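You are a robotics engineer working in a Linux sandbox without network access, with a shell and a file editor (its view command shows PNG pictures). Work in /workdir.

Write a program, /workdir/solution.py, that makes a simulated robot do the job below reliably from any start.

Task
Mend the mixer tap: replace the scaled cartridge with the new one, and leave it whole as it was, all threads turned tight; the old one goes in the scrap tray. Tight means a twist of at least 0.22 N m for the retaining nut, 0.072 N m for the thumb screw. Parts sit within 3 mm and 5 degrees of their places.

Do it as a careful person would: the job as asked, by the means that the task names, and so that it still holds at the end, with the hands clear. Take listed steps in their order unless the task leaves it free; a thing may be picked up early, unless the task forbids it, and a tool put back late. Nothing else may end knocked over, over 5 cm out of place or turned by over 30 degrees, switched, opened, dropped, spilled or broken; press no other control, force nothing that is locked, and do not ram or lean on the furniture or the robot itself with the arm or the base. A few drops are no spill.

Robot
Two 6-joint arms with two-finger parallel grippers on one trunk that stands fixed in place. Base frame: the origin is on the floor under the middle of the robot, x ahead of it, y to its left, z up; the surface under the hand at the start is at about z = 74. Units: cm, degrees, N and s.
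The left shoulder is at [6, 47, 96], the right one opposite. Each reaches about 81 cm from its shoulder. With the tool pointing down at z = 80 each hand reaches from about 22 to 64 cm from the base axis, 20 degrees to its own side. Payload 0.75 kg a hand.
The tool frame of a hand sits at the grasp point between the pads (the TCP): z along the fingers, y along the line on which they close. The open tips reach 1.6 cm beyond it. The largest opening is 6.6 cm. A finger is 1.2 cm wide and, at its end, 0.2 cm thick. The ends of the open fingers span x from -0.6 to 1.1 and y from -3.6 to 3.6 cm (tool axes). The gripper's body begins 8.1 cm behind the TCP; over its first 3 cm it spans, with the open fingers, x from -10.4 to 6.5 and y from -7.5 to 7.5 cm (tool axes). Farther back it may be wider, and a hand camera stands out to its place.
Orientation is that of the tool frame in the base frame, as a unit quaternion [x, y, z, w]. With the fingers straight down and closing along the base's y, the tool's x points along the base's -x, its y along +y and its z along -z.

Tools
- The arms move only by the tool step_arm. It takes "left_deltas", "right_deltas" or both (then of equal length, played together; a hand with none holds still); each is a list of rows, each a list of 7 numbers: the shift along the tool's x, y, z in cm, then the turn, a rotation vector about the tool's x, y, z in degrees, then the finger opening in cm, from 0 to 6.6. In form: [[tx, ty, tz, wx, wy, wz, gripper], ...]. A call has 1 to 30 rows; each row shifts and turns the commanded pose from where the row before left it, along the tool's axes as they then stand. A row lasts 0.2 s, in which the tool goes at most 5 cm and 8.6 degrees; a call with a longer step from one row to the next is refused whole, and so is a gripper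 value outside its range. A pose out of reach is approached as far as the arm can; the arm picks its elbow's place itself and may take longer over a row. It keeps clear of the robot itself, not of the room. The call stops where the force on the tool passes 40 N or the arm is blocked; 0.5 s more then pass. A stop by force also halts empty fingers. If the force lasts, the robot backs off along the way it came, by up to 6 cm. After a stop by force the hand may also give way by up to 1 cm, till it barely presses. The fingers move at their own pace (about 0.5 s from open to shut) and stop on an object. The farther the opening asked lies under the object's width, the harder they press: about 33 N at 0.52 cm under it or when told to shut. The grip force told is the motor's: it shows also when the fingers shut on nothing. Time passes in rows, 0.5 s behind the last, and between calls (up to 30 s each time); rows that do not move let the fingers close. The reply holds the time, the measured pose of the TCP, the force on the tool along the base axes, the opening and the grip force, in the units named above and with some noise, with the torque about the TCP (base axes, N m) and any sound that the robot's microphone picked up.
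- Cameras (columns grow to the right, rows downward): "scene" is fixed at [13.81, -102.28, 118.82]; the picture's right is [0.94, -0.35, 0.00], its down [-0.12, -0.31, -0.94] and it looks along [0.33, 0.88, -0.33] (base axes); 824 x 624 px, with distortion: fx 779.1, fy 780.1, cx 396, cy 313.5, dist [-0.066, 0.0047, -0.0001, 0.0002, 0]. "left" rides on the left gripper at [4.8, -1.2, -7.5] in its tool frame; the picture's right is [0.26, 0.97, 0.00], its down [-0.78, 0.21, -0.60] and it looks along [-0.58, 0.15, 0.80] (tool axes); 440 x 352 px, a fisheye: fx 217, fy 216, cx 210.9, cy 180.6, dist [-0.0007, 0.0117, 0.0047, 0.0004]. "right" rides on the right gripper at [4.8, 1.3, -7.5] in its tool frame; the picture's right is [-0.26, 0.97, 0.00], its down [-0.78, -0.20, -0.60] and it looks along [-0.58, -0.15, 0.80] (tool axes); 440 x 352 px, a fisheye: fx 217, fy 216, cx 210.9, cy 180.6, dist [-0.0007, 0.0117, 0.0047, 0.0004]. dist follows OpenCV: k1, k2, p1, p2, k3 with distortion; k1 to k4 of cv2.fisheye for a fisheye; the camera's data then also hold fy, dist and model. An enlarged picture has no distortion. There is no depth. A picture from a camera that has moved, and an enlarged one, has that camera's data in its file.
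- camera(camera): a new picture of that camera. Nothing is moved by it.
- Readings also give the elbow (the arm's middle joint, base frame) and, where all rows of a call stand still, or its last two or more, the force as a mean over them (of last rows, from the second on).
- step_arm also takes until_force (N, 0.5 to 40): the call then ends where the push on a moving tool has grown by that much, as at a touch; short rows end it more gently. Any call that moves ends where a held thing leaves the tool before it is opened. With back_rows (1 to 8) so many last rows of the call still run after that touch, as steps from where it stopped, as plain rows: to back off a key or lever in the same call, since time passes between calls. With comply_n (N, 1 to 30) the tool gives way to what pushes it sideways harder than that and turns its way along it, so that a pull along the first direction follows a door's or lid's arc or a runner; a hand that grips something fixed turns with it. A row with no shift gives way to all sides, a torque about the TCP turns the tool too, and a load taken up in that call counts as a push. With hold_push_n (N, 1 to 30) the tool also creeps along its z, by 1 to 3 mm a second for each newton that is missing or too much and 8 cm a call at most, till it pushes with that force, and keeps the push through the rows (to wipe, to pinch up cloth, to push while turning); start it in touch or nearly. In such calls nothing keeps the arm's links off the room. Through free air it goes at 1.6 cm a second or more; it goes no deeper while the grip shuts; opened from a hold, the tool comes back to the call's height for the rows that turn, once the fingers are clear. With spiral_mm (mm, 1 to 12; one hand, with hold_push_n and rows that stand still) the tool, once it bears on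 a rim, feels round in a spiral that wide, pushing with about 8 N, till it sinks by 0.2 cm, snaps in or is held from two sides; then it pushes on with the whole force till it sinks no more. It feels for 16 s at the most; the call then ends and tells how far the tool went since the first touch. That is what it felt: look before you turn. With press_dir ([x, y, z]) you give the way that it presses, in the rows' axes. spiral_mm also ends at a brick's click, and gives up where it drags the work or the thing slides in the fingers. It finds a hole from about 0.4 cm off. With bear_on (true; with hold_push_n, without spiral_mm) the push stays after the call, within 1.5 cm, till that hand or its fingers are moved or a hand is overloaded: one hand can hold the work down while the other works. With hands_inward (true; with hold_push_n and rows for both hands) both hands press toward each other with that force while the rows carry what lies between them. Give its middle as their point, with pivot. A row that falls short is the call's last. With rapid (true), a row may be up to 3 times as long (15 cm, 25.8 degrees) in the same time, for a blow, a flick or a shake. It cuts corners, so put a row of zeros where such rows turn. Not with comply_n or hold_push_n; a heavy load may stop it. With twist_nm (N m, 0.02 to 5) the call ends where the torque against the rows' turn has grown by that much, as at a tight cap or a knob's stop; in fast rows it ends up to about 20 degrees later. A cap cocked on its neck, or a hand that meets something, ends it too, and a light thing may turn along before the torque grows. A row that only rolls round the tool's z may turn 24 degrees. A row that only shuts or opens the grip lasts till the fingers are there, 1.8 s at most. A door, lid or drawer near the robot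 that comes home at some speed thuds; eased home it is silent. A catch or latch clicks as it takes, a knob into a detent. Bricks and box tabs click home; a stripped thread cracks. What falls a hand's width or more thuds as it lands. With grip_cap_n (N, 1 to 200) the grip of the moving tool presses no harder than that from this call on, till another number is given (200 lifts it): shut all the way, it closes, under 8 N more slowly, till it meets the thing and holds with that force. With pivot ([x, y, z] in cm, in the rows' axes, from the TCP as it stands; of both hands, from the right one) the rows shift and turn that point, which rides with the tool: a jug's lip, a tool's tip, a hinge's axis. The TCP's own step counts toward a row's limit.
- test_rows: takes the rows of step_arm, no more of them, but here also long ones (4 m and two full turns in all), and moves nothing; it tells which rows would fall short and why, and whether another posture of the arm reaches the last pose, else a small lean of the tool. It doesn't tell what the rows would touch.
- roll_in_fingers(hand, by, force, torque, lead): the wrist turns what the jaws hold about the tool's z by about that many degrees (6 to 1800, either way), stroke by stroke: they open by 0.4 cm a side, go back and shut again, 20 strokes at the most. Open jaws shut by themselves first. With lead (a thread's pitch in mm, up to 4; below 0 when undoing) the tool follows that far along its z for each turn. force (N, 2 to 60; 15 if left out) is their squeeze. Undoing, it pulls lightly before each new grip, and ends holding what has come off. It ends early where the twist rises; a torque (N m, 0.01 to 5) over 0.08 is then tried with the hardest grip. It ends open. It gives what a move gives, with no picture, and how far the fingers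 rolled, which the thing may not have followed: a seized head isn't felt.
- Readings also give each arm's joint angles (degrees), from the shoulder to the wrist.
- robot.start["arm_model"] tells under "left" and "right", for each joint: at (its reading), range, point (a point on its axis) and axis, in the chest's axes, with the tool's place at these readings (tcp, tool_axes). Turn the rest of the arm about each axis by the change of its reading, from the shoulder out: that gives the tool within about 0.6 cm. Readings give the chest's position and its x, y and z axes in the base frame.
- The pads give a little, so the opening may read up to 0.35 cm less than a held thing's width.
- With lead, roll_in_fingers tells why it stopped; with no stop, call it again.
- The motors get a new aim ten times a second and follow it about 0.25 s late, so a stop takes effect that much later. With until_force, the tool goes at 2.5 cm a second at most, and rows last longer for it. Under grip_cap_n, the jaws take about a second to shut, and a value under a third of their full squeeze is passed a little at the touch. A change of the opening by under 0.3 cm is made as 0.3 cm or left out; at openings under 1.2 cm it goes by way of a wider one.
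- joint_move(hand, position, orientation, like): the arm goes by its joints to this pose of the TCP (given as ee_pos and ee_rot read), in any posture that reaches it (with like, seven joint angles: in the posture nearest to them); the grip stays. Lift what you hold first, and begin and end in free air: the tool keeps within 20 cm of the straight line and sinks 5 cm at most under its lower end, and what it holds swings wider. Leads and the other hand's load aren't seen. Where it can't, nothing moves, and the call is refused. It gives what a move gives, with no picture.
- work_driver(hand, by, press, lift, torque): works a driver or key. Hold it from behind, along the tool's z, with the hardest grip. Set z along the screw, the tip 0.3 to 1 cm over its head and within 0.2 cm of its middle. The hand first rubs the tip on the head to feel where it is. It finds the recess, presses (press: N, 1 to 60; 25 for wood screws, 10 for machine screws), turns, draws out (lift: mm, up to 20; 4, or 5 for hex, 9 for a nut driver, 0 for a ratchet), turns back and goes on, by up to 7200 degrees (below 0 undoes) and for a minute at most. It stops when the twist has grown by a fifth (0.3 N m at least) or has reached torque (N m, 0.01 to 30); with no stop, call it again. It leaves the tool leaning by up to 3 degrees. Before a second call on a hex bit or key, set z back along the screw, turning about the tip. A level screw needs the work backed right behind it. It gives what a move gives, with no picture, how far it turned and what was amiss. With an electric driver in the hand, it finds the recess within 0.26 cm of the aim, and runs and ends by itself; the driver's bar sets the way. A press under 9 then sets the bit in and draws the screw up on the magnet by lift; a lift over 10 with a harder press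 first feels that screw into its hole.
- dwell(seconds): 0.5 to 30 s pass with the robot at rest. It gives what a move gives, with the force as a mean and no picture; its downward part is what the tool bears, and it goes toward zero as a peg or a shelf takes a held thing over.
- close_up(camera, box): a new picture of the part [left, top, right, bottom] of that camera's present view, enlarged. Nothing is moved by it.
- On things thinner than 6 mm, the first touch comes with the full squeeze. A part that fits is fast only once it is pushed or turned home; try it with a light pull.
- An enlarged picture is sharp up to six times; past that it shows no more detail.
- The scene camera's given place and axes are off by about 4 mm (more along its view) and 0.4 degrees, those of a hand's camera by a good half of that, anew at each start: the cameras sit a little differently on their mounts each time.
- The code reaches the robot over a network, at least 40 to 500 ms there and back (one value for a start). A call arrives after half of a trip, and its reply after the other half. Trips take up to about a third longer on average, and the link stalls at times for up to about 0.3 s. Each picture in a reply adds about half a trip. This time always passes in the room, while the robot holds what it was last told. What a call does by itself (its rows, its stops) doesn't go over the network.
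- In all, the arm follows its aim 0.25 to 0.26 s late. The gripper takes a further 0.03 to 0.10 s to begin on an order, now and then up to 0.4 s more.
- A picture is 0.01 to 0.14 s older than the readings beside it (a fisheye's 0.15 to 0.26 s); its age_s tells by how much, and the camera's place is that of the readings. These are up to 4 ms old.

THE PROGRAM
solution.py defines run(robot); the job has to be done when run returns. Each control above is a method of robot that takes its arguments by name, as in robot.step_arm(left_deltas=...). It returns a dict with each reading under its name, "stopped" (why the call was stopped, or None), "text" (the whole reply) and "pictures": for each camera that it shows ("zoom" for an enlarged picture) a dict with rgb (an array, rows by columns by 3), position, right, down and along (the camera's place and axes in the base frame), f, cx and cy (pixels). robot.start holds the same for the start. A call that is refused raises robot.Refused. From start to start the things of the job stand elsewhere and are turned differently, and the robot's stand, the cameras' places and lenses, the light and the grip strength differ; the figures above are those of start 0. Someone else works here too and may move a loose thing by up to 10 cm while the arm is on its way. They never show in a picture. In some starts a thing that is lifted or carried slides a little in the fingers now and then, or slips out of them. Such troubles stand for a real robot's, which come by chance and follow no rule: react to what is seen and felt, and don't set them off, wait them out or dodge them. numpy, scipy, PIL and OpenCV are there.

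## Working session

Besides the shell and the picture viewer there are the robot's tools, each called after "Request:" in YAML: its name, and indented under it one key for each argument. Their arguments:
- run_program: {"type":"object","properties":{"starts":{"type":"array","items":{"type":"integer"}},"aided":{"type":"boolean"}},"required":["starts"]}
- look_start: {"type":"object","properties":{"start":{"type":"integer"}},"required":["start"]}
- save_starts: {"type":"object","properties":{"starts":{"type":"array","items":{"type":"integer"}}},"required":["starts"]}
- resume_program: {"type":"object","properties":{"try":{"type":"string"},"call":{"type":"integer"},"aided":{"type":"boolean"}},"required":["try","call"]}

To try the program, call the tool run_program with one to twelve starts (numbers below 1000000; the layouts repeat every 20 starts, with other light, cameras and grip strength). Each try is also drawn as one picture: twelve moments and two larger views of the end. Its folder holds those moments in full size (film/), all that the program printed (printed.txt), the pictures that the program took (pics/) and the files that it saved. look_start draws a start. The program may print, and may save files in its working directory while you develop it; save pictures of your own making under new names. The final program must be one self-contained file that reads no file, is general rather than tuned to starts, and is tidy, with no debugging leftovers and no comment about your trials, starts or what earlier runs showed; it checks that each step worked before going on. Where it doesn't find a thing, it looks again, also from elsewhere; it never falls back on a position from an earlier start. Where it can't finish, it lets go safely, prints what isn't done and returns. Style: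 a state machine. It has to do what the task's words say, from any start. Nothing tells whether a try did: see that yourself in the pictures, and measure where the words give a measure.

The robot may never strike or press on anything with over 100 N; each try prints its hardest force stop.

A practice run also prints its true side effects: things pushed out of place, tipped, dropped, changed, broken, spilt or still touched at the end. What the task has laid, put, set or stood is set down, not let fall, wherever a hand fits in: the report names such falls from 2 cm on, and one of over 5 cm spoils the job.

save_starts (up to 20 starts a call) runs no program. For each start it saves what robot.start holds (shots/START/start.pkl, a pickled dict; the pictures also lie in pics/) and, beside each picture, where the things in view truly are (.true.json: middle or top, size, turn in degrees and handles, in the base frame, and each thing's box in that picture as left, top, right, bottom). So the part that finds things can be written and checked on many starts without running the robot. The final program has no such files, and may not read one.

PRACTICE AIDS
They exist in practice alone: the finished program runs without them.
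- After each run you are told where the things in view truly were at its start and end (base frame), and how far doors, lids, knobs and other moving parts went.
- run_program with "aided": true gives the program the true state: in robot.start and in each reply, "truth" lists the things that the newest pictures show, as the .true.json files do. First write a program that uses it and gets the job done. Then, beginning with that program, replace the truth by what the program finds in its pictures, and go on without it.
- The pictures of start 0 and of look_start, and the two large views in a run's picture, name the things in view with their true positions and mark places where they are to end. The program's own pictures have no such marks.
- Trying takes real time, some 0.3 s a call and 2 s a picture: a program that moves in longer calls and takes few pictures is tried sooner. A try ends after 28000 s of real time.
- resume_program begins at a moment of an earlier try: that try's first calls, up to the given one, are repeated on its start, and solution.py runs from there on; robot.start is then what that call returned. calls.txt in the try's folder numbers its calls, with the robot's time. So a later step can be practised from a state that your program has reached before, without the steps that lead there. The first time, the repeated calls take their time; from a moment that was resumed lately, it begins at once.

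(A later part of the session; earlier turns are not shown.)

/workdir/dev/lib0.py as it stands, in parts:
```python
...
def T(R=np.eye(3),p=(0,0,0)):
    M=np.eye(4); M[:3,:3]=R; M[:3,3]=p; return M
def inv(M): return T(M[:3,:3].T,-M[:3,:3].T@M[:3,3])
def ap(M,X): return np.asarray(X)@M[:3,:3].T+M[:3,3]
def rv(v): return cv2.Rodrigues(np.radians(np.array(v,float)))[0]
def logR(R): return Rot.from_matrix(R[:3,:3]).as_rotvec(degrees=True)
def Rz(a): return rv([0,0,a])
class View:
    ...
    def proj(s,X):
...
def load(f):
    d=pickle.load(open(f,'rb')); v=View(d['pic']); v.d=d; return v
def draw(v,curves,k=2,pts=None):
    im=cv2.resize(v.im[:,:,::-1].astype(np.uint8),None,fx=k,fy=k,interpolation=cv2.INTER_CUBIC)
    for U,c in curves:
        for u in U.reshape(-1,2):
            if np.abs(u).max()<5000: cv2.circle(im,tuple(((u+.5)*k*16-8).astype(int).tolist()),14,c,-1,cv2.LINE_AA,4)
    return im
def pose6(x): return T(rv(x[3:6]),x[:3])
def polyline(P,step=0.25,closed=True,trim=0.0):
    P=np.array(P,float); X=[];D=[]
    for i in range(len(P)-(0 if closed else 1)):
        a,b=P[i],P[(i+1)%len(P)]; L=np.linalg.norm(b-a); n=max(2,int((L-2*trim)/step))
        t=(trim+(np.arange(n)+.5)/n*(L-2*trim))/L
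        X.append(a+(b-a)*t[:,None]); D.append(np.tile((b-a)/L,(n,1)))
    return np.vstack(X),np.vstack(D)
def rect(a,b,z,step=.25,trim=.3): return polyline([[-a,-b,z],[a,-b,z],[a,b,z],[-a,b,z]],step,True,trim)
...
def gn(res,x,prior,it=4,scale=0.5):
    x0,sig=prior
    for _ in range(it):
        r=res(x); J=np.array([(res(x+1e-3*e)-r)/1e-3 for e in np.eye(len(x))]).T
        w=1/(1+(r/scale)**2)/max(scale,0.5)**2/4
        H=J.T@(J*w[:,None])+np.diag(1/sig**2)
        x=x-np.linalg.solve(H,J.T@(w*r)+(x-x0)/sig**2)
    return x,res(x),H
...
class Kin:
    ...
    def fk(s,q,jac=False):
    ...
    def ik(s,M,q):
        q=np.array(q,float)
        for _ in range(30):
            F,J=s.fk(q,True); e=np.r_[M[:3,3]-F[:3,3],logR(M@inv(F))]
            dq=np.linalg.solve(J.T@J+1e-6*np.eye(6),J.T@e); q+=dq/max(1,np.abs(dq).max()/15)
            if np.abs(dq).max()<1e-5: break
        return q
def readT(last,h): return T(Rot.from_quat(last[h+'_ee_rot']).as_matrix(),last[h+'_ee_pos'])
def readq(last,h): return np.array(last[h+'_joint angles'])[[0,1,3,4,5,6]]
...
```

```bash
cd /workdir; d=runs/004_start0; cat > dev/ba4.py <<E
import sys,glob; sys.path.insert(0,'dev')
from lib0 import *
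st=pickle.load(open('$d/start.pkl','rb')); K=Kin(st,'right')
obs=pickle.load(open('/tmp/obs2.pkl','rb'))
obs=[o for o in obs if o['n'][0]=='r' or int(o['n'][1:])%8==0]
def res1(o,x,g):
    M=pose6(x)@o['M']; X=o['X']*[1,1,0]+np.where(o['front'],g[5],.4)[:,None]*[0,0,1]; X=X*[1,1+g[4]/7.5,1]
    r=[((o['v'].proj(ap(M,X))-o['Q'])*o['N']).sum(1)]
    for i in range(2):
        if o['ds'][i] is not None: r.append(o['v'].proj(ap(M,np.array([(.5+g[0])*(1-2*i)+g[3],-3.1+g[1],17.4+g[2]])))-o['ds'][i])
    return np.concatenate(r)
def solve(g):
    out=[]
    for o in obs:
        x=o['x']; nd=2*sum(a is not None for a in o['ds'])
        for _ in range(3):
            r=res1(o,x,g); J=np.array([(res1(o,x+1e-3*e,g)-r)/1e-3 for e in np.eye(6)]).T
            w=1/(1+(r/.3)**2); w[-nd:]=20
            H=J.T@(J*w[:,None]); x=x-np.linalg.solve(H,J.T@(w*r))
        o['x']=x; o['H']=H; o['r']=r=res1(o,x,g); out.append(r)
    return np.concatenate(out)
for o in obs:
    eye=inv(pose6(o['x'])@o['M'])[:3,3]; X=o['X']; sx=np.abs(np.abs(X[:,0])-8)<1e-6
    o['front']=np.where(sx,np.sign(X[:,0])*eye[0]>8,np.sign(X[:,1])*eye[1]>7.5)
g=np.zeros(6); solve(g); solve(g)
g,r,H=gn(solve,g,(g,np.ones(6)),it=5,scale=.3); print(g,np.median(np.abs(r)))
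W=T(Rz(-146),[40.1,-12.6,74]); ims=[]
for o in obs:
    M=pose6(o['x'])@o['M']; C=W@inv(M); v=o['v']; tool=readT(v.d['last'],'right'); o['C']=C
    tt=C@inv(v.T)@tool
    print(o['n'],readq(v.d['last'],'right'),'dtcp',tt[:3,3]-tool[:3,3],'rot',logR(C@inv(v.T)),np.median(np.abs(o['r'])).round(2),o['r'][-4:].round(1),o['front'].sum())
    if o['n'] in('r09','r18','r13','r29'):
        v=load('$d/'+o['n']+'.pkl'); ims.append(draw(v,[(o['Q'],(0,255,0)),(v.proj(ap(M,rect(8,7.5,.4,1)[0])),(0,0,255)),(np.array(o['ds']),(255,255,255))]))
cv2.imwrite('/tmp/m.jpg',np.vstack([np.hstack(ims[:2]),np.hstack(ims[2:])]))
pickle.dump(obs,open('/tmp/obs3.pkl','wb'))
E
python3 dev/ba4.py
```

```text
[ 0.002  0.038 -0.146 -0.012 -0.     0.121] 0.05962257345640237
j00 [ 44.3  25.1  66.2   0.   88.7 -46.2] dtcp [-0.516  0.877  0.004] rot [ 3.6   -1.997  3.778] 0.09 [ 0.1 -0.  -0.1  0. ] 0
j08 [ 45.2  26.3  64.6   0.6  90.  -45.3] dtcp [-0.556  0.913 -0.   ] rot [ 3.687 -1.931  3.759] 0.07 [-0.3 -0.1  0.3  0.1] 0
j16 [ 43.8  26.1  66.3  -0.5  88.2 -46.7] dtcp [-0.532  0.88   0.012] rot [ 3.537 -1.992  3.795] 0.07 [ 0.1  0.1 -0.1 -0.1] 0
j24 [ 43.3  25.3  66.6  -1.   87.9 -47.1] dtcp [-0.481  0.891  0.041] rot [ 3.512 -2.036  3.838] 0.09 [ 0.1 -0.  -0.2  0. ] 0
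j32 [ 44.5  25.5  65.7   0.2  89.  -46.1] dtcp [-0.519  0.882  0.016] rot [ 3.65  -1.956  3.779] 0.07 [-0.1 -0.1  0.1  0.1] 0
j40 [ 45.2  26.4  64.6   0.8  89.6 -45.3] dtcp [-0.568  0.909 -0.014] rot [ 3.679 -1.911  3.753] 0.07 [-0.3 -0.1  0.3  0.1] 0
r00 [34.4 28.2 58.9 10.2 89.5  2.2] dtcp [-0.269  0.662  0.123] rot [ 3.302 -3.089  3.154] 0.1 [ 0. -0. -0.  0.] 0
r01 [ 51.   23.4  66.5  -7.1  88.5 -87.6] dtcp [-0.724  0.921  0.072] rot [ 3.545 -1.338  4.21 ] 0.04 [ 0.   0.4 -0.  -0.4] 0
r02 [ 41.7  39.8  28.4   6.1 116.4  16.2] dtcp [-0.688  0.542 -0.298] rot [ 3.907 -2.084  3.754] 0.07 [ 0.   0.1 -0.  -0.1] 0
r03 [  24.7   21.4   65.5   14.    93.  -108.7] dtcp [-0.101  0.503  0.102] rot [ 3.023 -3.779  2.929] 0.08 [ 0.  0. -0.  0.] 23
r04 [ 43.8  47.   19.6  -8.8 115.2  31.2] dtcp [-0.748  0.602  0.234] rot [ 4.196 -2.289  4.393] 0.06 [ 0.  -0.  -0.   0.1] 0
r05 [ 30.4  21.1  69.3  11.4  85.6 -78.2] dtcp [-0.176  0.609  0.18 ] rot [ 3.042 -3.514  3.106] 0.08 [-0.   0.   0.1  0. ] 45
r06 [42.5 29.3 60.5  0.1 92.6 93.7] dtcp [-0.475  0.817 -0.063] rot [ 3.733 -1.843  3.828] 0.07 [ 0.1  0.1 -0.1 -0.1] 0
r07 [ 49.9  31.9  57.8  -0.9  91.5 -48.8] dtcp [-0.708  0.912  0.03 ] rot [ 3.927 -1.549  3.852] 0.04 [ 0.1  0.  -0.  -0. ] 0
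r09 [ 41.5  -5.4 109.8   2.2  58.3 -85.9] dtcp [-0.405  0.752  0.444] rot [ 2.717 -3.017  3.224] 0.07 [ 0.  0. -0. -0.] 89
r10 [ 35.5   8.2  88.7  10.1  73.9 -77.3] dtcp [-0.263  0.691  0.281] rot [ 2.972 -3.398  2.969] 0.06 [ 0.  0.  0. -0.] 61
r11 [ 46.   11.4  81.9   1.3  78.5 -95. ] dtcp [-0.547  0.859  0.224] rot [ 3.468 -2.338  3.634] 0.04 [ 0.  0. -0. -0.] 0
r12 [27.5 15.1 73.6 10.7 85.1  1.4] dtcp [-0.095  0.537  0.185] rot [ 2.674 -3.565  3.092] 0.06 [ 0.  0.  0. -0.] 53
r13 [ 36.2  -2.5 100.7   5.9  66.5  92.7] dtcp [-0.276  0.582  0.395] rot [ 2.693 -3.208  3.109] 0.07 [-0.  0.  0. -0.] 53
r14 [ 49.7  -2.4 104.3 -10.3  57.6 175.4] dtcp [-0.715  0.846  0.441] rot [ 2.772 -2.011  3.987] 0.04 [ 0. -0. -0.  0.] 0
r16 [ 37.8  11.   76.6   8.9  87.7 -87.6] dtcp [-0.367  0.696  0.196] rot [ 3.448 -3.008  3.234] 0.05 [ 0.1  0.  -0.   0. ] 61
r17 [ 43.   33.4  38.6  -1.8 106.  -82.5] dtcp [-0.6    0.731 -0.034] rot [ 3.454 -2.136  4.153] 0.04 [ 0.1 -0.1 -0.1  0.1] 0
r18 [ 42.1  -0.2  97.    0.3  74.6 -79.1] dtcp [-0.442  0.819  0.246] rot [ 3.141 -2.564  3.608] 0.08 [ 0.  0. -0. -0.] 96
r19 [ 35.1  33.4  46.9  11.1 101.6  14.1] dtcp [-0.357  0.665 -0.041] rot [ 3.692 -2.813  3.256] 0.08 [-0. -0.  0.  0.] 0
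r21 [  37.2   10.3   89.     5.8   71.7 -109.4] dtcp [-0.322  0.699  0.251] rot [ 3.05 -3.09  3.22] 0.04 [ 0.  0. -0.  0.] 61
r22 [ 50.9  43.3  37.6  -6.4 106.8 -12.2] dtcp [-0.773  0.846 -0.241] rot [ 3.8   -0.912  4.197] 0.06 [ 0.2  0.2 -0.2 -0.2] 0
r23 [26.2  9.  91.9 20.9 70.3 67.3] dtcp [0.044 0.344 0.269] rot [ 2.392 -4.08   2.232] 0.06 [-0.  -0.1  0.   0.1] 0
r24 [ 48.1  46.6  29.4  -6.9 110.1 -84.8] dtcp [-0.839  0.697 -0.26 ] rot [ 3.748 -1.223  4.294] 0.04 [ 0.1  0.1 -0.1 -0.1] 0
r25 [ 40.9  19.8  78.6   3.4  78.  -82.4] dtcp [-0.408  0.822  0.121] rot [ 3.406 -2.565  3.411] 0.05 [ 0.  -0.1 -0.   0. ] 0
r26 [ 47.4  14.8  73.8  -5.8  87.3 -41.7] dtcp [-0.591  0.911  0.06 ] rot [ 3.223 -1.794  4.177] 0.07 [-0.1  0.1  0.1 -0.1] 53
r27 [ 41.1  26.4  50.4  -3.1 100.8  58.9] dtcp [-0.434  0.716  0.029] rot [ 3.229 -2.014  4.176] 0.06 [ 0.  -0.1 -0.   0.1] 0
r28 [ 50.   31.   51.1  -3.7 102.4 -58.5] dtcp [-0.679  0.864 -0.084] rot [ 3.918 -1.282  4.14 ] 0.04 [ 0.  0.  0. -0.] 0
r29 [31.9 21.7 73.6 15.7 80.7 75.9] dtcp [-0.151  0.559  0.189] rot [ 3.204 -3.423  2.71 ] 0.04 [-0.  0.  0. -0.] 0
```

View /tmp/m.jpg

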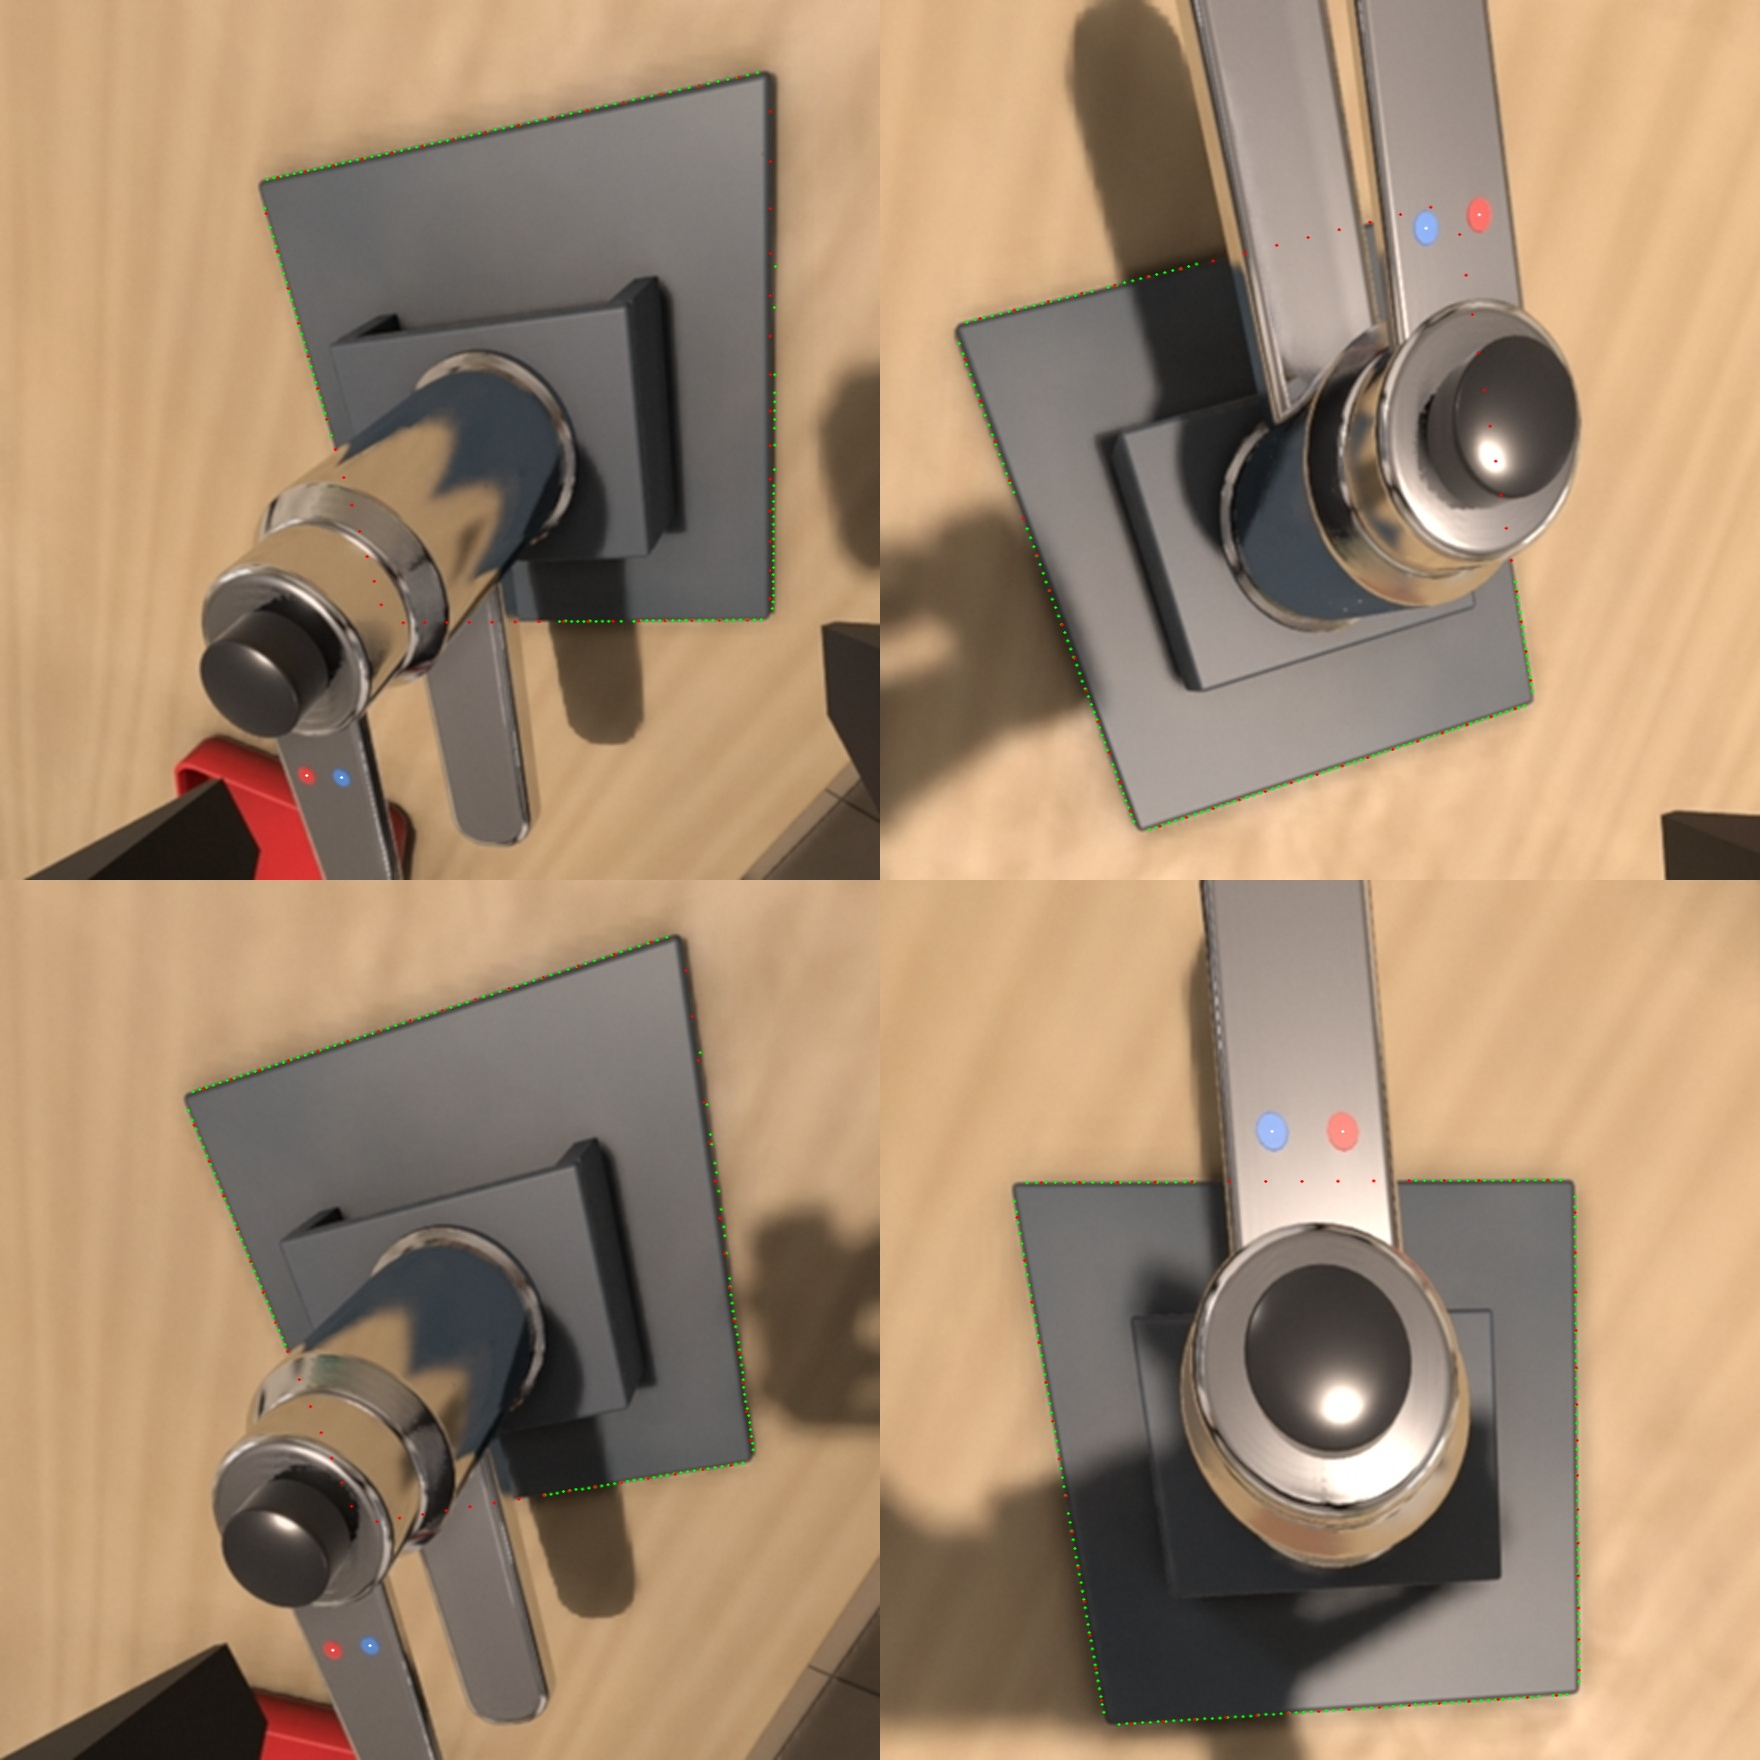

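```bash
cd /workdir; d=runs/004_start0; cat > dev/ba5.py <<E
import sys,glob; sys.path.insert(0,'dev')
from lib0 import *
st=pickle.load(open('$d/start.pkl','rb')); K=Kin(st,'right')
obs=pickle.load(open('/tmp/obs3.pkl','rb'))
mount=np.mean([inv(readT(o['v'].d['last'],'right'))@o['v'].T for o in obs],0); mount=T(Rot.from_matrix(mount[:3,:3]).as_matrix(),mount[:3,3])
for o in obs:
    o['q']=K.ik(o['v'].T@inv(mount),readq(o['v'].d['last'],'right')); o['g']=K.fk(o['q'],True)[1][2]
def unpack(x): return dict(dq=x[:6],c=x[6:12],mount=x[12:18],tap=x[18:21],ecc=x[21:33],base=x[33:36],gain=x[36:42],dots=x[42:44])
def tool(o,P):
    q=o['q']; s=np.radians(q)
    return T(rv([*P['base'][:2],0]),[0,0,P['base'][2]])@K.fk(q+P['dq']+P['c']*o['g']+P['ecc'][:6]*np.sin(s)+P['ecc'][6:]*np.cos(s)+P['gain']*np.radians(q-K.q0))
def res1(o,P):
    W=T(Rz(-146+P['tap'][2]),[40.1+P['tap'][0],-12.6+P['tap'][1],74])
    C=inv(W)@tool(o,P)@pose6(P['mount'])@mount
    Cm=inv(pose6(o['x'])@o['M']); Sh=np.eye(3); Sh[:2,2]=P['dots']/17
    tm=Cm@inv(mount); t=C@inv(mount)
    return np.r_[t[:3,3]-Sh@tm[:3,3],0.3*(logR(C@inv(Cm))-np.degrees(np.r_[-P['dots'][1],P['dots'][0],0]/17))]
e=1e-4
for name,sig in dict(off=np.r_[[5]*6,[e]*6,[.2]*3,[.3]*3,.05,.05,.3,[e]*21,.1,.1],
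   sag=np.r_[[5]*6,[5]*6,[.2]*3,[.3]*3,.05,.05,.3,[e]*21,.1,.1],
   gain=np.r_[[5]*6,[e]*6,[.2]*3,[.3]*3,.05,.05,.3,[e]*15,[3]*6,.1,.1],
   ecc=np.r_[[5]*6,[5]*6,[.2]*3,[.3]*3,.05,.05,.3,[2]*12,[e]*9,.1,.1]).items():
    f=lambda x:np.concatenate([res1(o,unpack(x)) for o in obs])*25
    x,r,H=gn(f,np.zeros(44),(np.zeros(44),sig),it=1,scale=100)
    x,r,H=gn(f,x,(np.zeros(44),sig),it=6,scale=1)
    P=unpack(x); r=r.reshape(-1,6)/25/[1,1,1,.3,.3,.3]; print(name,'rms',np.sqrt(np.mean(r**2,0)),np.median(np.abs(r),0))
    for k,v in P.items():
        if np.abs(v).max()>.005: print('  ',k,v)
    if name=='sag': print(np.c_[r,[o['v'].d['last']['right_force'] for o in obs]].round(2))
E
python3 dev/ba5.py
```

```text
off rms [0.142 0.103 0.113 0.239 0.188 0.081] [0.049 0.052 0.052 0.127 0.036 0.044]
   dq [ 0.681 -0.325  0.462  1.162 -2.91  -3.359]
   mount [-0.028  0.011  0.007  0.061 -0.006 -0.012]
   tap [0.043 0.032 0.252]
   dots [-0.316 -0.082]
sag rms [0.133 0.051 0.077 0.136 0.24  0.102] [0.028 0.037 0.023 0.081 0.042 0.05 ]
   dq [ 0.679 -0.63   2.763  1.218 -3.03  -3.33 ]
   c [ 0.    -0.169  3.912 -4.803 -2.104  0.   ]
   mount [-0.043 -0.01   0.043  0.053  0.007 -0.012]
   tap [0.036 0.026 0.227]
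   dots [-0.307 -0.09 ]
[[ -0.02   0.     0.02  -0.01  -0.    -0.04  -6.5   -6.4   -2.2 ]
 [ -0.02   0.05   0.     0.03  -0.    -0.04  -1.8   -0.9    0.  ]
 [ -0.05   0.01  -0.01  -0.07   0.01  -0.05   7.4    7.2    0.8 ]
 [ -0.01  -0.01  -0.02  -0.07  -0.03  -0.06   6.3    4.9    1.5 ]
 [ -0.02   0.    -0.     0.04   0.    -0.05  -6.    -7.    -3.  ]
 [ -0.04   0.05   0.02   0.04   0.03  -0.05  -0.4   -1.3    1.6 ]
 [ -0.07  -0.06   0.06   0.08   0.02   0.06  -2.3   -1.2   -1.4 ]
 [  0.     0.01  -0.07   0.01  -0.04  -0.09   7.5    7.7    1.6 ]
 [ -0.33  -0.07   0.2    0.15  -0.16   0.09  -9.8   -7.8   -4.8 ]
 [  0.01  -0.14  -0.02  -0.09  -0.12   0.03   9.2    4.1    2.7 ]
 [ -0.45  -0.04  -0.34   0.51  -1.31   0.35   8.1    7.6    2.8 ]
 [ -0.01  -0.1    0.01  -0.06  -0.03  -0.03   3.8    2.1   -2.  ]
 [ -0.03   0.01   0.02   0.11  -0.04  -0.06  -3.8   -4.5   -0.6 ]
 [ -0.1    0.04  -0.03   0.2   -0.07  -0.03   0.4    0.2    1.5 ]
 [ -0.01   0.05  -0.03  -0.15   0.12  -0.04   6.4    4.9    0.9 ]
 [  0.03   0.02   0.01  -0.04   0.04   0.05  -5.4   -3.5   -2.5 ]
 [  0.06   0.05   0.01   0.05   0.03  -0.05  -2.9   -3.4   -1.3 ]
 [  0.01  -0.09   0.04  -0.1    0.07   0.05  -3.9   -2.3   -1.2 ]
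 [  0.     0.01  -0.    -0.02   0.11   0.06   6.6    4.2    1.9 ]
 [  0.01   0.07  -0.02  -0.1    0.14  -0.3   -1.8   -2.2   -0.2 ]
 [  0.06   0.    -0.02   0.05  -0.01   0.04   4.3    3.2   -0.6 ]
 [ -0.09  -0.06   0.07   0.01  -0.15   0.09  -2.3   -1.     0.5 ]
 [  0.06   0.04  -0.05  -0.13   0.05  -0.05   5.6    5.5    1.  ]
 [ -0.1   -0.04   0.07   0.15  -0.05   0.02  -9.3   -6.1   -5.  ]
 [ -0.01  -0.04   0.01  -0.06   0.01   0.01  -2.3   -0.5   -1.6 ]
 [ -0.24   0.01   0.02   0.11  -0.08   0.11  -8.   -11.1   -3.7 ]
 [  0.03  -0.07  -0.02   0.11   0.05   0.13   7.8    4.3    1.1 ]
 [ -0.4   -0.08   0.08   0.09  -0.17   0.15  -6.3   -7.2   -1.3 ]
 [ -0.02  -0.02   0.    -0.04  -0.02  -0.01   1.2    0.5   -3.2 ]
 [  0.06   0.03   0.    -0.2    0.01  -0.1    3.1    3.    -2.1 ]
 [  0.01  -0.06   0.02  -0.04  -0.     0.03  -7.2   -7.7   -4.4 ]
 [ -0.03   0.01  -0.05   0.16  -0.12   0.     2.     1.7    1.6 ]
 [ -0.02  -0.03  -0.01   0.22   0.02   0.05   8.5    6.     2.4 ]]
gain rms [0.142 0.032 0.086 0.121 0.228 0.12 ] [0.023 0.02  0.032 0.06  0.028 0.031]
   dq [ 0.636 -0.718  0.575  1.223 -3.034 -3.411]
   mount [-0.031 -0.015  0.193  0.048  0.037 -0.012]
   tap [0.029 0.016 0.271]
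   gain [ 0.685 -0.132 -0.762 -1.358 -0.863 -0.004]
   dots [-0.277 -0.087]
ecc rms [0.133 0.031 0.08  0.116 0.205 0.114] [0.021 0.016 0.027 0.063 0.026 0.044]
   dq [ 0.178 -1.744  1.96   0.901 -2.192 -3.454]
   c [ 0.    -0.497  2.448 -1.687 -0.408 -0.001]
   mount [-0.032 -0.017  0.167  0.058  0.044 -0.012]
   tap [0.028 0.016 0.266]
   ecc [ 0.772 -0.161  0.014 -0.79  -0.887  0.005 -0.073  0.69   0.551  0.362  0.697  0.069]
   dots [-0.276 -0.08 ]
```

```bash
cd /workdir; cat >> dev/ba5.py <<E
np.set_printoptions(precision=2)
P['dots']*=1
for o in sorted(obs,key=lambda o:o['q'][1]):
    W=T(Rz(-146+P['tap'][2]),[40.1+P['tap'][0],-12.6+P['tap'][1],74])
    Cm=inv(pose6(o['x'])@o['M']); fix=T(rv(np.degrees(np.r_[-P['dots'][1],P['dots'][0],0]/17)))
    t=W@fix@Cm@inv(mount)@inv(pose6(P['mount']))
    l=o['v'].d['last']; rd=readT(l,'right'); fq=K.fk(readq(l,'right'))
    print(o['n'],o['q'],K.ik(t,o['q'])-o['q'],o['q']-readq(l,'right'),(o['v'].T@inv(mount))[:3,3]-rd[:3,3],rd[:3,3]-fq[:3,3])
E
python3 dev/ba5.py | tail -33
```

```text
r09 [ 41.51  -5.32 109.76   2.15  58.3  -85.84] [ 0.77 -0.84  0.09  1.06 -2.17 -3.26] [ 0.01  0.08 -0.04 -0.05  0.    0.06] [0.02 0.02 0.  ] [ 0.01 -0.01 -0.03]
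r13 [ 36.22  -2.35 100.55   5.86  66.54  92.69] [ 0.64 -0.75  0.12  1.01 -2.35 -3.26] [ 0.02  0.15 -0.15 -0.04  0.04 -0.01] [0.03 0.02 0.  ] [ 0.02  0.02 -0.02]
r14 [ 49.68  -2.28 104.25 -10.31  57.55 175.38] [ 0.75 -0.75  0.05  1.58 -2.27 -3.73] [-0.02  0.12 -0.05 -0.01 -0.05 -0.02] [ 0.03  0.   -0.02] [ 0.02  0.03 -0.03]
r18 [ 42.15  -0.14  96.87   0.31  74.64 -79.06] [ 0.75 -0.65  0.05  1.14 -2.35 -3.34] [ 0.05  0.06 -0.13  0.01  0.04  0.04] [ 0.03  0.   -0.01] [-0.02  0.05  0.04]
r10 [ 35.54   8.29  88.66  10.09  73.88 -77.29] [ 0.65 -0.7   0.41  0.95 -2.68 -3.31] [ 0.04  0.09 -0.04 -0.01 -0.02  0.01] [ 0.03  0.01 -0.01] [-0.02  0.03 -0.03]
r23 [26.21  9.11 91.82 20.84 70.32 67.38] [ 0.43 -0.68  0.37  0.77 -2.61 -3.38] [ 0.01  0.11 -0.08 -0.06  0.02  0.08] [0.03 0.03 0.01] [-0.   -0.03 -0.06]
r21 [  37.22   10.34   88.88    5.8    71.74 -109.34] [ 0.6  -0.8   0.59  1.08 -2.74 -3.44] [ 0.02  0.04 -0.12  0.    0.04  0.06] [0.04 0.01 0.03] [-0.02  0.03  0.01]
r16 [ 37.8   11.09  76.43   8.88  87.77 -87.54] [ 0.59 -0.62  0.35  1.08 -2.7  -3.37] [ 0.    0.09 -0.17 -0.02  0.07  0.06] [0.02 0.02 0.01] [0.01 0.   0.02]
r11 [ 46.02  11.45  81.85   1.33  78.52 -95.01] [ 0.67 -0.63  0.4   1.3  -2.75 -3.44] [ 0.02  0.05 -0.05  0.03  0.02 -0.01] [ 0.   -0.01  0.01] [-0.01  0.04 -0.02]
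r26 [ 47.42  14.82  73.75  -5.84  87.34 -41.68] [ 0.78 -0.58  0.42  1.25 -2.78 -3.39] [ 0.02  0.02 -0.05 -0.04  0.04  0.02] [0.01 0.03 0.02] [-0.01 -0.03 -0.01]
r12 [27.49 15.18 73.52 10.67 85.14  1.38] [ 0.53 -0.64  0.49  0.87 -2.79 -3.43] [-0.01  0.08 -0.08 -0.03  0.04 -0.02] [0.03 0.03 0.01] [-0.   -0.03 -0.03]
r25 [ 40.99  19.8   78.55   3.39  78.04 -82.34] [ 0.64 -0.8   0.85  1.15 -2.99 -3.42] [ 0.09 -0.   -0.05 -0.01  0.04  0.06] [0.   0.01 0.03] [-0.05  0.05  0.  ]
r05 [ 30.44  21.14  69.18  11.39  85.69 -78.13] [ 0.5  -0.76  0.8   0.93 -2.97 -3.59] [ 0.04  0.04 -0.12 -0.01  0.09  0.07] [0.01 0.   0.01] [-0.01  0.03  0.01]
r03 [  24.72   21.45   65.5    14.03   93.05 -108.72] [ 0.44 -0.72  0.7   0.83 -2.92 -3.56] [ 0.02  0.05  0.    0.03  0.05 -0.02] [ 0.03 -0.01 -0.01] [-0.05  0.03 -0.03]
r29 [31.99 21.77 73.48 15.68 80.77 75.92] [ 0.47 -0.74  0.8   1.02 -2.94 -3.53] [ 0.09  0.07 -0.12 -0.02  0.07  0.02] [-0.    0.04 -0.  ] [-0.02  0.03  0.01]
r01 [ 51.01  23.45  66.38  -7.08  88.51 -87.63] [ 0.7  -0.78  0.78  1.47 -2.97 -3.44] [ 0.01  0.05 -0.12  0.02  0.01 -0.03] [ 0.04 -0.01  0.01] [-0.02  0.05  0.01]
j00 [ 44.35  25.14  66.11   0.01  88.79 -46.18] [ 0.67 -0.79  1.    1.26 -3.14 -3.42] [ 0.05  0.04 -0.09  0.01  0.09  0.02] [-0.01  0.03 -0.03] [-0.02  0.01  0.04]
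j24 [ 43.39  25.37  66.62  -1.06  87.88 -47.03] [ 0.68 -0.78  0.9   1.23 -3.07 -3.43] [ 0.09  0.07  0.02 -0.06 -0.02  0.07] [-0.01  0.01 -0.  ] [-0.03  0.04 -0.07]
j32 [ 44.6   25.51  65.68   0.14  89.04 -46.09] [ 0.66 -0.79  0.98  1.3  -3.12 -3.44] [ 0.1   0.01 -0.02 -0.06  0.04  0.01] [-0.02  0.03 -0.02] [-0.03  0.01  0.02]
j16 [ 43.84  26.17  66.1   -0.49  88.28 -46.7 ] [ 0.71 -0.84  1.05  1.21 -3.12 -3.39] [ 0.04  0.07 -0.2   0.01  0.08 -0.  ] [0.04 0.   0.  ] [-0.03  0.06  0.04]
j08 [ 45.22  26.33  64.56   0.63  90.01 -45.32] [ 0.71 -0.77  0.98  1.27 -3.14 -3.38] [ 0.02  0.03 -0.04  0.03  0.01 -0.02] [ 0.04 -0.02  0.01] [-0.05  0.04 -0.01]
r27 [ 41.17  26.42  50.4   -3.11 100.78  58.96] [ 0.61 -0.74  0.93  1.27 -3.1  -3.41] [ 0.07  0.02  0.   -0.01 -0.02  0.06] [-0.    0.01 -0.01] [-0.02  0.04 -0.01]
j40 [ 45.24  26.5   64.51   0.76  89.68 -45.34] [ 0.71 -0.78  1.04  1.29 -3.16 -3.39] [ 0.04  0.1  -0.09 -0.04  0.08 -0.04] [ 0.02 -0.   -0.  ] [-0.03  0.03 -0.03]
r00 [34.45 28.21 58.85 10.19 89.54  2.23] [ 0.52 -0.92  1.32  1.06 -3.32 -3.52] [ 0.05  0.01 -0.05 -0.01  0.04  0.03] [-0.02  0.03  0.01] [-0.    0.    0.01]
r06 [42.52 29.36 60.34  0.05 92.65 93.72] [ 0.64 -0.83  1.18  1.3  -3.29 -3.47] [ 0.02  0.06 -0.16 -0.05  0.05  0.02] [-0.01  0.01  0.02] [0.04 0.01 0.01]
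r28 [ 50.07  31.06  51.03  -3.68 102.45 -58.48] [ 0.65 -0.96  1.32  1.48 -3.38 -3.36] [ 0.07  0.06 -0.07  0.02  0.05  0.02] [ 0.01 -0.   -0.01] [-0.05  0.06 -0.  ]
r07 [ 49.88  31.96  57.7   -0.87  91.5  -48.77] [ 0.68 -1.08  1.55  1.45 -3.5  -3.4 ] [-0.02  0.06 -0.1   0.03  0.    0.03] [-0. -0.  0.] [ 0.03  0.02 -0.01]
r19 [ 35.13  33.45  46.87  11.09 101.61  14.18] [ 0.53 -1.16  1.94  1.07 -3.68 -3.6 ] [ 0.03  0.05 -0.03 -0.01  0.01  0.08] [-0.03  0.02  0.01] [ 0.02  0.01 -0.04]
r17 [ 42.99  33.48  38.4   -1.78 106.15 -82.48] [ 0.62 -1.51  2.56  1.31 -4.01 -3.32] [-0.01  0.08 -0.2   0.02  0.15  0.02] [-0.01  0.   -0.01] [ 0.01 -0.    0.04]
r02 [ 41.78  40.06  27.9    6.13 116.62  16.27] [ 0.58 -3.27  6.28  1.07 -5.91 -3.7 ] [ 0.08  0.26 -0.5   0.03  0.22  0.07] [0.   0.04 0.01] [-0.02  0.04  0.  ]
r22 [ 50.95  43.37  37.46  -6.48 106.93 -12.19] [ 0.75 -1.82  3.28  1.53 -4.38 -3.06] [ 0.05  0.07 -0.14 -0.08  0.13  0.01] [-0.    0.02  0.01] [-0.01 -0.01 -0.  ]
r24 [ 48.15  46.6   29.36  -6.88 110.06 -84.76] [ 0.7  -3.27  6.19  1.57 -5.84 -2.91] [ 0.05 -0.   -0.04  0.02 -0.04  0.04] [ 0.01 -0.02 -0.02] [-0.04  0.08  0.03]
r04 [ 43.8   47.34  18.87  -8.81 115.61  31.13] [ 0.64 -6.73 11.99  1.98 -9.27 -2.14] [-0.    0.34 -0.73 -0.01  0.41 -0.07] [ 0.02 -0.    0.03] [-0.02  0.01 -0.  ]
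```

```bash
cd /workdir; d=runs/004_start0; cat > dev/ba6.py <<E
import sys,glob; sys.path.insert(0,'dev')
from lib0 import *
import copy
st=pickle.load(open('$d/start.pkl','rb')); K=Kin(st,'right')
obs=pickle.load(open('/tmp/obs3.pkl','rb'))
mount=np.mean([inv(readT(o['v'].d['last'],'right'))@o['v'].T for o in obs],0); mount=T(Rot.from_matrix(mount[:3,:3]).as_matrix(),mount[:3,3])
for o in obs:
    o['q']=K.ik(o['v'].T@inv(mount),readq(o['v'].d['last'],'right')); o['g']=K.fk(o['q'],True)[1][2]
S=dict(dq=[5]*6,mount=[.2]*3+[.3]*3,tap=[.05,.05,.3],dots=[.3,.3],c=[5]*6,scale=[.02]*3,base=[.5]*3,brot=[1,1],mix=[1],ecc=[1]*12,tapw=[2,2,1],e2=[.5]*12)
def tool(o,P):
    q=o['q']; s=np.radians(q); k=copy.copy(K); pt=K.pt.copy()
    a=(pt[2]-pt[1])*P['scale'][0]; b=(pt[4]-pt[2])*P['scale'][1]; c=(K.M[:3,3]-pt[4])*P['scale'][2]
    pt[2:]+=a; pt[4:]+=b; k.pt=pt; k.M=T(K.M[:3,:3],K.M[:3,3]+a+b+c)
    M=k.fk(q+P['dq']+P['c']*o['g']+P['ecc'][:6]*np.sin(s)+P['ecc'][6:]*np.cos(s)+P['e2'][:6]*np.sin(2*s)+P['e2'][6:]*np.cos(2*s)); M0=K.fk(q)
    M[:3,3]+=P['mix']*(M0[:3,3]-M[:3,3])
    B=T(p=K.pt[0]); return B@T(rv([*P['brot'],0]),P['base'])@inv(B)@M
def res1(o,P):
    tp=P['tap']+P['tapw']
    W=T(Rz(-146+tp[2]),[40.1+tp[0],-12.6+tp[1],74])
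    C=inv(W)@tool(o,P)@pose6(P['mount'])@mount
    Cm=T(rv(np.degrees(np.r_[-P['dots'][1],P['dots'][0],0]/17)))@inv(pose6(o['x'])@o['M'])
    tm=Cm@inv(mount); t=C@inv(mount)
    return np.r_[t[:3,3]-tm[:3,3],0.3*logR(C@inv(Cm))]
for ex in (['scale'],['base'],['base','brot'],['mix'],['mix','c'],['scale','c'],['scale','c','base','brot'],['scale','ecc'],['mix','ecc'],['ecc','e2']):
    keys=['dq','mount','tap','dots']+ex; sig=np.concatenate([S[k] for k in keys]).astype(float)
    def unpack(x):
        P={k:np.zeros(len(v)) for k,v in S.items()}; i=0
        for k in keys: P[k]=x[i:i+len(S[k])]; i+=len(S[k])
        return P
    f=lambda x:np.concatenate([res1(o,unpack(x)) for o in obs])*25
    x,r,H=gn(f,sig*0,(sig*0,sig),it=1,scale=20)
    x,r,H=gn(f,x,(sig*0,sig),it=4,scale=2)
    P=unpack(x); r=r.reshape(-1,6)/25/[1,1,1,.3,.3,.3]; print(ex,'rms',np.sqrt(np.mean(r**2,0)),np.median(np.abs(r),0))
    for k in keys: print('  ',k,P[k])
E
python3 dev/ba6.py
```

```text
['scale'] rms [0.07  0.06  0.093 0.221 0.183 0.076] [0.017 0.041 0.035 0.123 0.042 0.044]
   dq [ 0.704  0.813 -0.781  1.146 -2.999 -3.252]
   mount [-0.056 -0.007 -0.098  0.042  0.004 -0.012]
   tap [0.014 0.006 0.166]
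   dots [-0.268 -0.081]
   scale [-0.009 -0.018 -0.02 ]
['base'] rms [0.061 0.025 0.077 0.177 0.189 0.069] [0.013 0.018 0.018 0.089 0.031 0.041]
   dq [ 0.443  0.613 -0.904  1.098 -3.058 -3.448]
   mount [-0.033 -0.007 -0.059  0.054  0.017 -0.012]
   tap [0.009 0.005 0.094]
   dots [-0.148 -0.088]
   base [-0.892 -0.454 -0.037]
['base', 'brot'] rms [0.059 0.025 0.077 0.146 0.19  0.069] [0.012 0.018 0.015 0.066 0.027 0.042]
   dq [ 0.426  0.274 -0.949  1.081 -3.038 -3.45 ]
   mount [-0.034 -0.006 -0.073  0.054  0.03  -0.012]
   tap [0.009 0.005 0.081]
   dots [-0.189 -0.025]
   base [-0.868 -0.491  0.022]
   brot [-0.119  0.519]
['mix'] rms [0.084 0.08  0.132 0.273 0.176 0.122] [0.029 0.066 0.066 0.19  0.058 0.074]
   dq [ 0.946  0.916 -0.999  1.383 -2.578 -2.891]
   mount [-0.045 -0.007 -0.18   0.035 -0.004 -0.01 ]
   tap [0.021 0.015 0.082]
   dots [-0.376 -0.017]
   mix [0.359]
['mix', 'c'] rms [0.092 0.041 0.083 0.156 0.243 0.144] [0.032 0.036 0.026 0.121 0.061 0.086]
   dq [ 0.694 -0.931  0.973  1.254 -2.379 -3.165]
   mount [-0.034 -0.014 -0.047  0.033 -0.008 -0.011]
   tap [0.017 0.011 0.128]
   dots [-0.416 -0.087]
   mix [0.059]
   c [ 0.    -1.429  2.514 -4.664 -1.993  0.   ]
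['scale', 'c'] rms [0.073 0.047 0.09  0.126 0.203 0.102] [0.022 0.032 0.023 0.072 0.029 0.064]
   dq [ 0.673 -0.116 -0.112  1.226 -2.872 -3.249]
   mount [-0.048 -0.012 -0.055  0.034  0.027 -0.012]
   tap [0.011 0.004 0.152]
   dots [-0.269 -0.077]
   scale [-0.008 -0.014 -0.011]
   c [ 0.    -0.661  0.826 -3.789 -0.97   0.   ]
['scale', 'c', 'base', 'brot'] rms [0.064 0.025 0.083 0.111 0.196 0.082] [0.019 0.018 0.02  0.053 0.021 0.046]
   dq [ 0.428  0.255 -0.72   1.134 -3.037 -3.431]
   mount [-0.038 -0.005 -0.026  0.046  0.043 -0.012]
   tap [0.006 0.002 0.072]
   dots [-0.188 -0.026]
   scale [-0.004 -0.007 -0.005]
   c [ 0.    -0.261  0.158 -2.577 -0.418  0.   ]
   base [-0.579 -0.242 -0.002]
   brot [0.113 0.237]
['scale', 'ecc'] rms [0.056 0.03  0.093 0.133 0.189 0.072] [0.016 0.015 0.024 0.074 0.019 0.034]
   dq [ 0.598  0.135 -0.803  1.061 -2.394 -3.285]
   mount [-0.037 -0.014 -0.024  0.039  0.032 -0.012]
   tap [0.01  0.002 0.181]
   dots [-0.21  -0.077]
   scale [-0.011 -0.017 -0.005]
   ecc [ 0.578  0.61   0.054 -0.769 -0.251  0.01  -0.387 -0.002 -0.36   0.118 -0.031  0.077]
['mix', 'ecc'] rms [0.091 0.034 0.087 0.192 0.22  0.092] [0.021 0.023 0.024 0.12  0.047 0.048]
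   dq [ 0.708  0.128 -0.55   1.125 -2.169 -3.081]
   mount [-0.032 -0.014  0.007  0.035 -0.012 -0.011]
   tap [0.015 0.009 0.139]
   dots [-0.378 -0.065]
   mix [0.179]
   ecc [ 0.574  0.403 -0.115 -0.897 -0.213  0.028 -0.377 -0.02   0.393  0.14   0.569  0.059]
['ecc', 'e2'] rms [0.1   0.033 0.079 0.169 0.215 0.072] [0.026 0.021 0.032 0.127 0.05  0.037]
   dq [ 0.511 -0.209 -0.23   1.045 -2.086 -3.3  ]
   mount [-0.028 -0.015  0.057  0.041 -0.005 -0.012]
   tap [0.013 0.006 0.144]
   dots [-0.4   -0.087]
   ecc [ 0.221  0.2   -0.078 -0.597 -0.185  0.009 -0.102  0.026  0.337  0.113  0.339  0.157]
   e2 [ 0.067  0.108  0.1   -0.286  0.161  0.094 -0.105  0.031  0.04   0.08   0.119 -0.059]
```

```bash
cd /workdir; d=runs/004_start0; cat > /tmp/b.py <<E
import sys,glob; sys.path.insert(0,'dev')
from lib0 import *
mount=T(Rot.from_matrix([[-0.256,-0.7755,-0.5772],[0.9667,-0.205,-0.153],[0,-0.5972,0.8021]]).as_matrix(),[4.762,1.255,-7.55])
mount=pose6(np.array([-0.035,-0.006,-0.0,0.05,0.03,0]))@mount
ims=[]
for w in ['6.6','3.5','1.2','0']:
    v=load('$d/f'+w+'.pkl'); W=v.d['last']['right_width']; print(W,v.d['last']['right_grasp_force'])
    cs=[]
    for s in(1,-1):
        cs.append((v.proj(ap(inv(mount),polyline([[.6,s*W/2,1.6],[-.6,s*W/2,1.6]],.1,False)[0])),(0,255,0)))
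        cs.append((v.proj(ap(inv(mount),polyline([[0,s*W/2,1.6],[0,s*W/2,0]],.2,False)[0])),(0,0,255)))
    v.im=255*(v.im/255)**.55
    ims.append(draw(v,cs)[150:650])
cv2.imwrite('/tmp/m.jpg',np.vstack([np.hstack(ims[:2]),np.hstack(ims[2:])]))
E
python3 /tmp/b.py
```

```text
6.6 0.1
3.5 0.1
1.2 0.1
0.0 25.5
```

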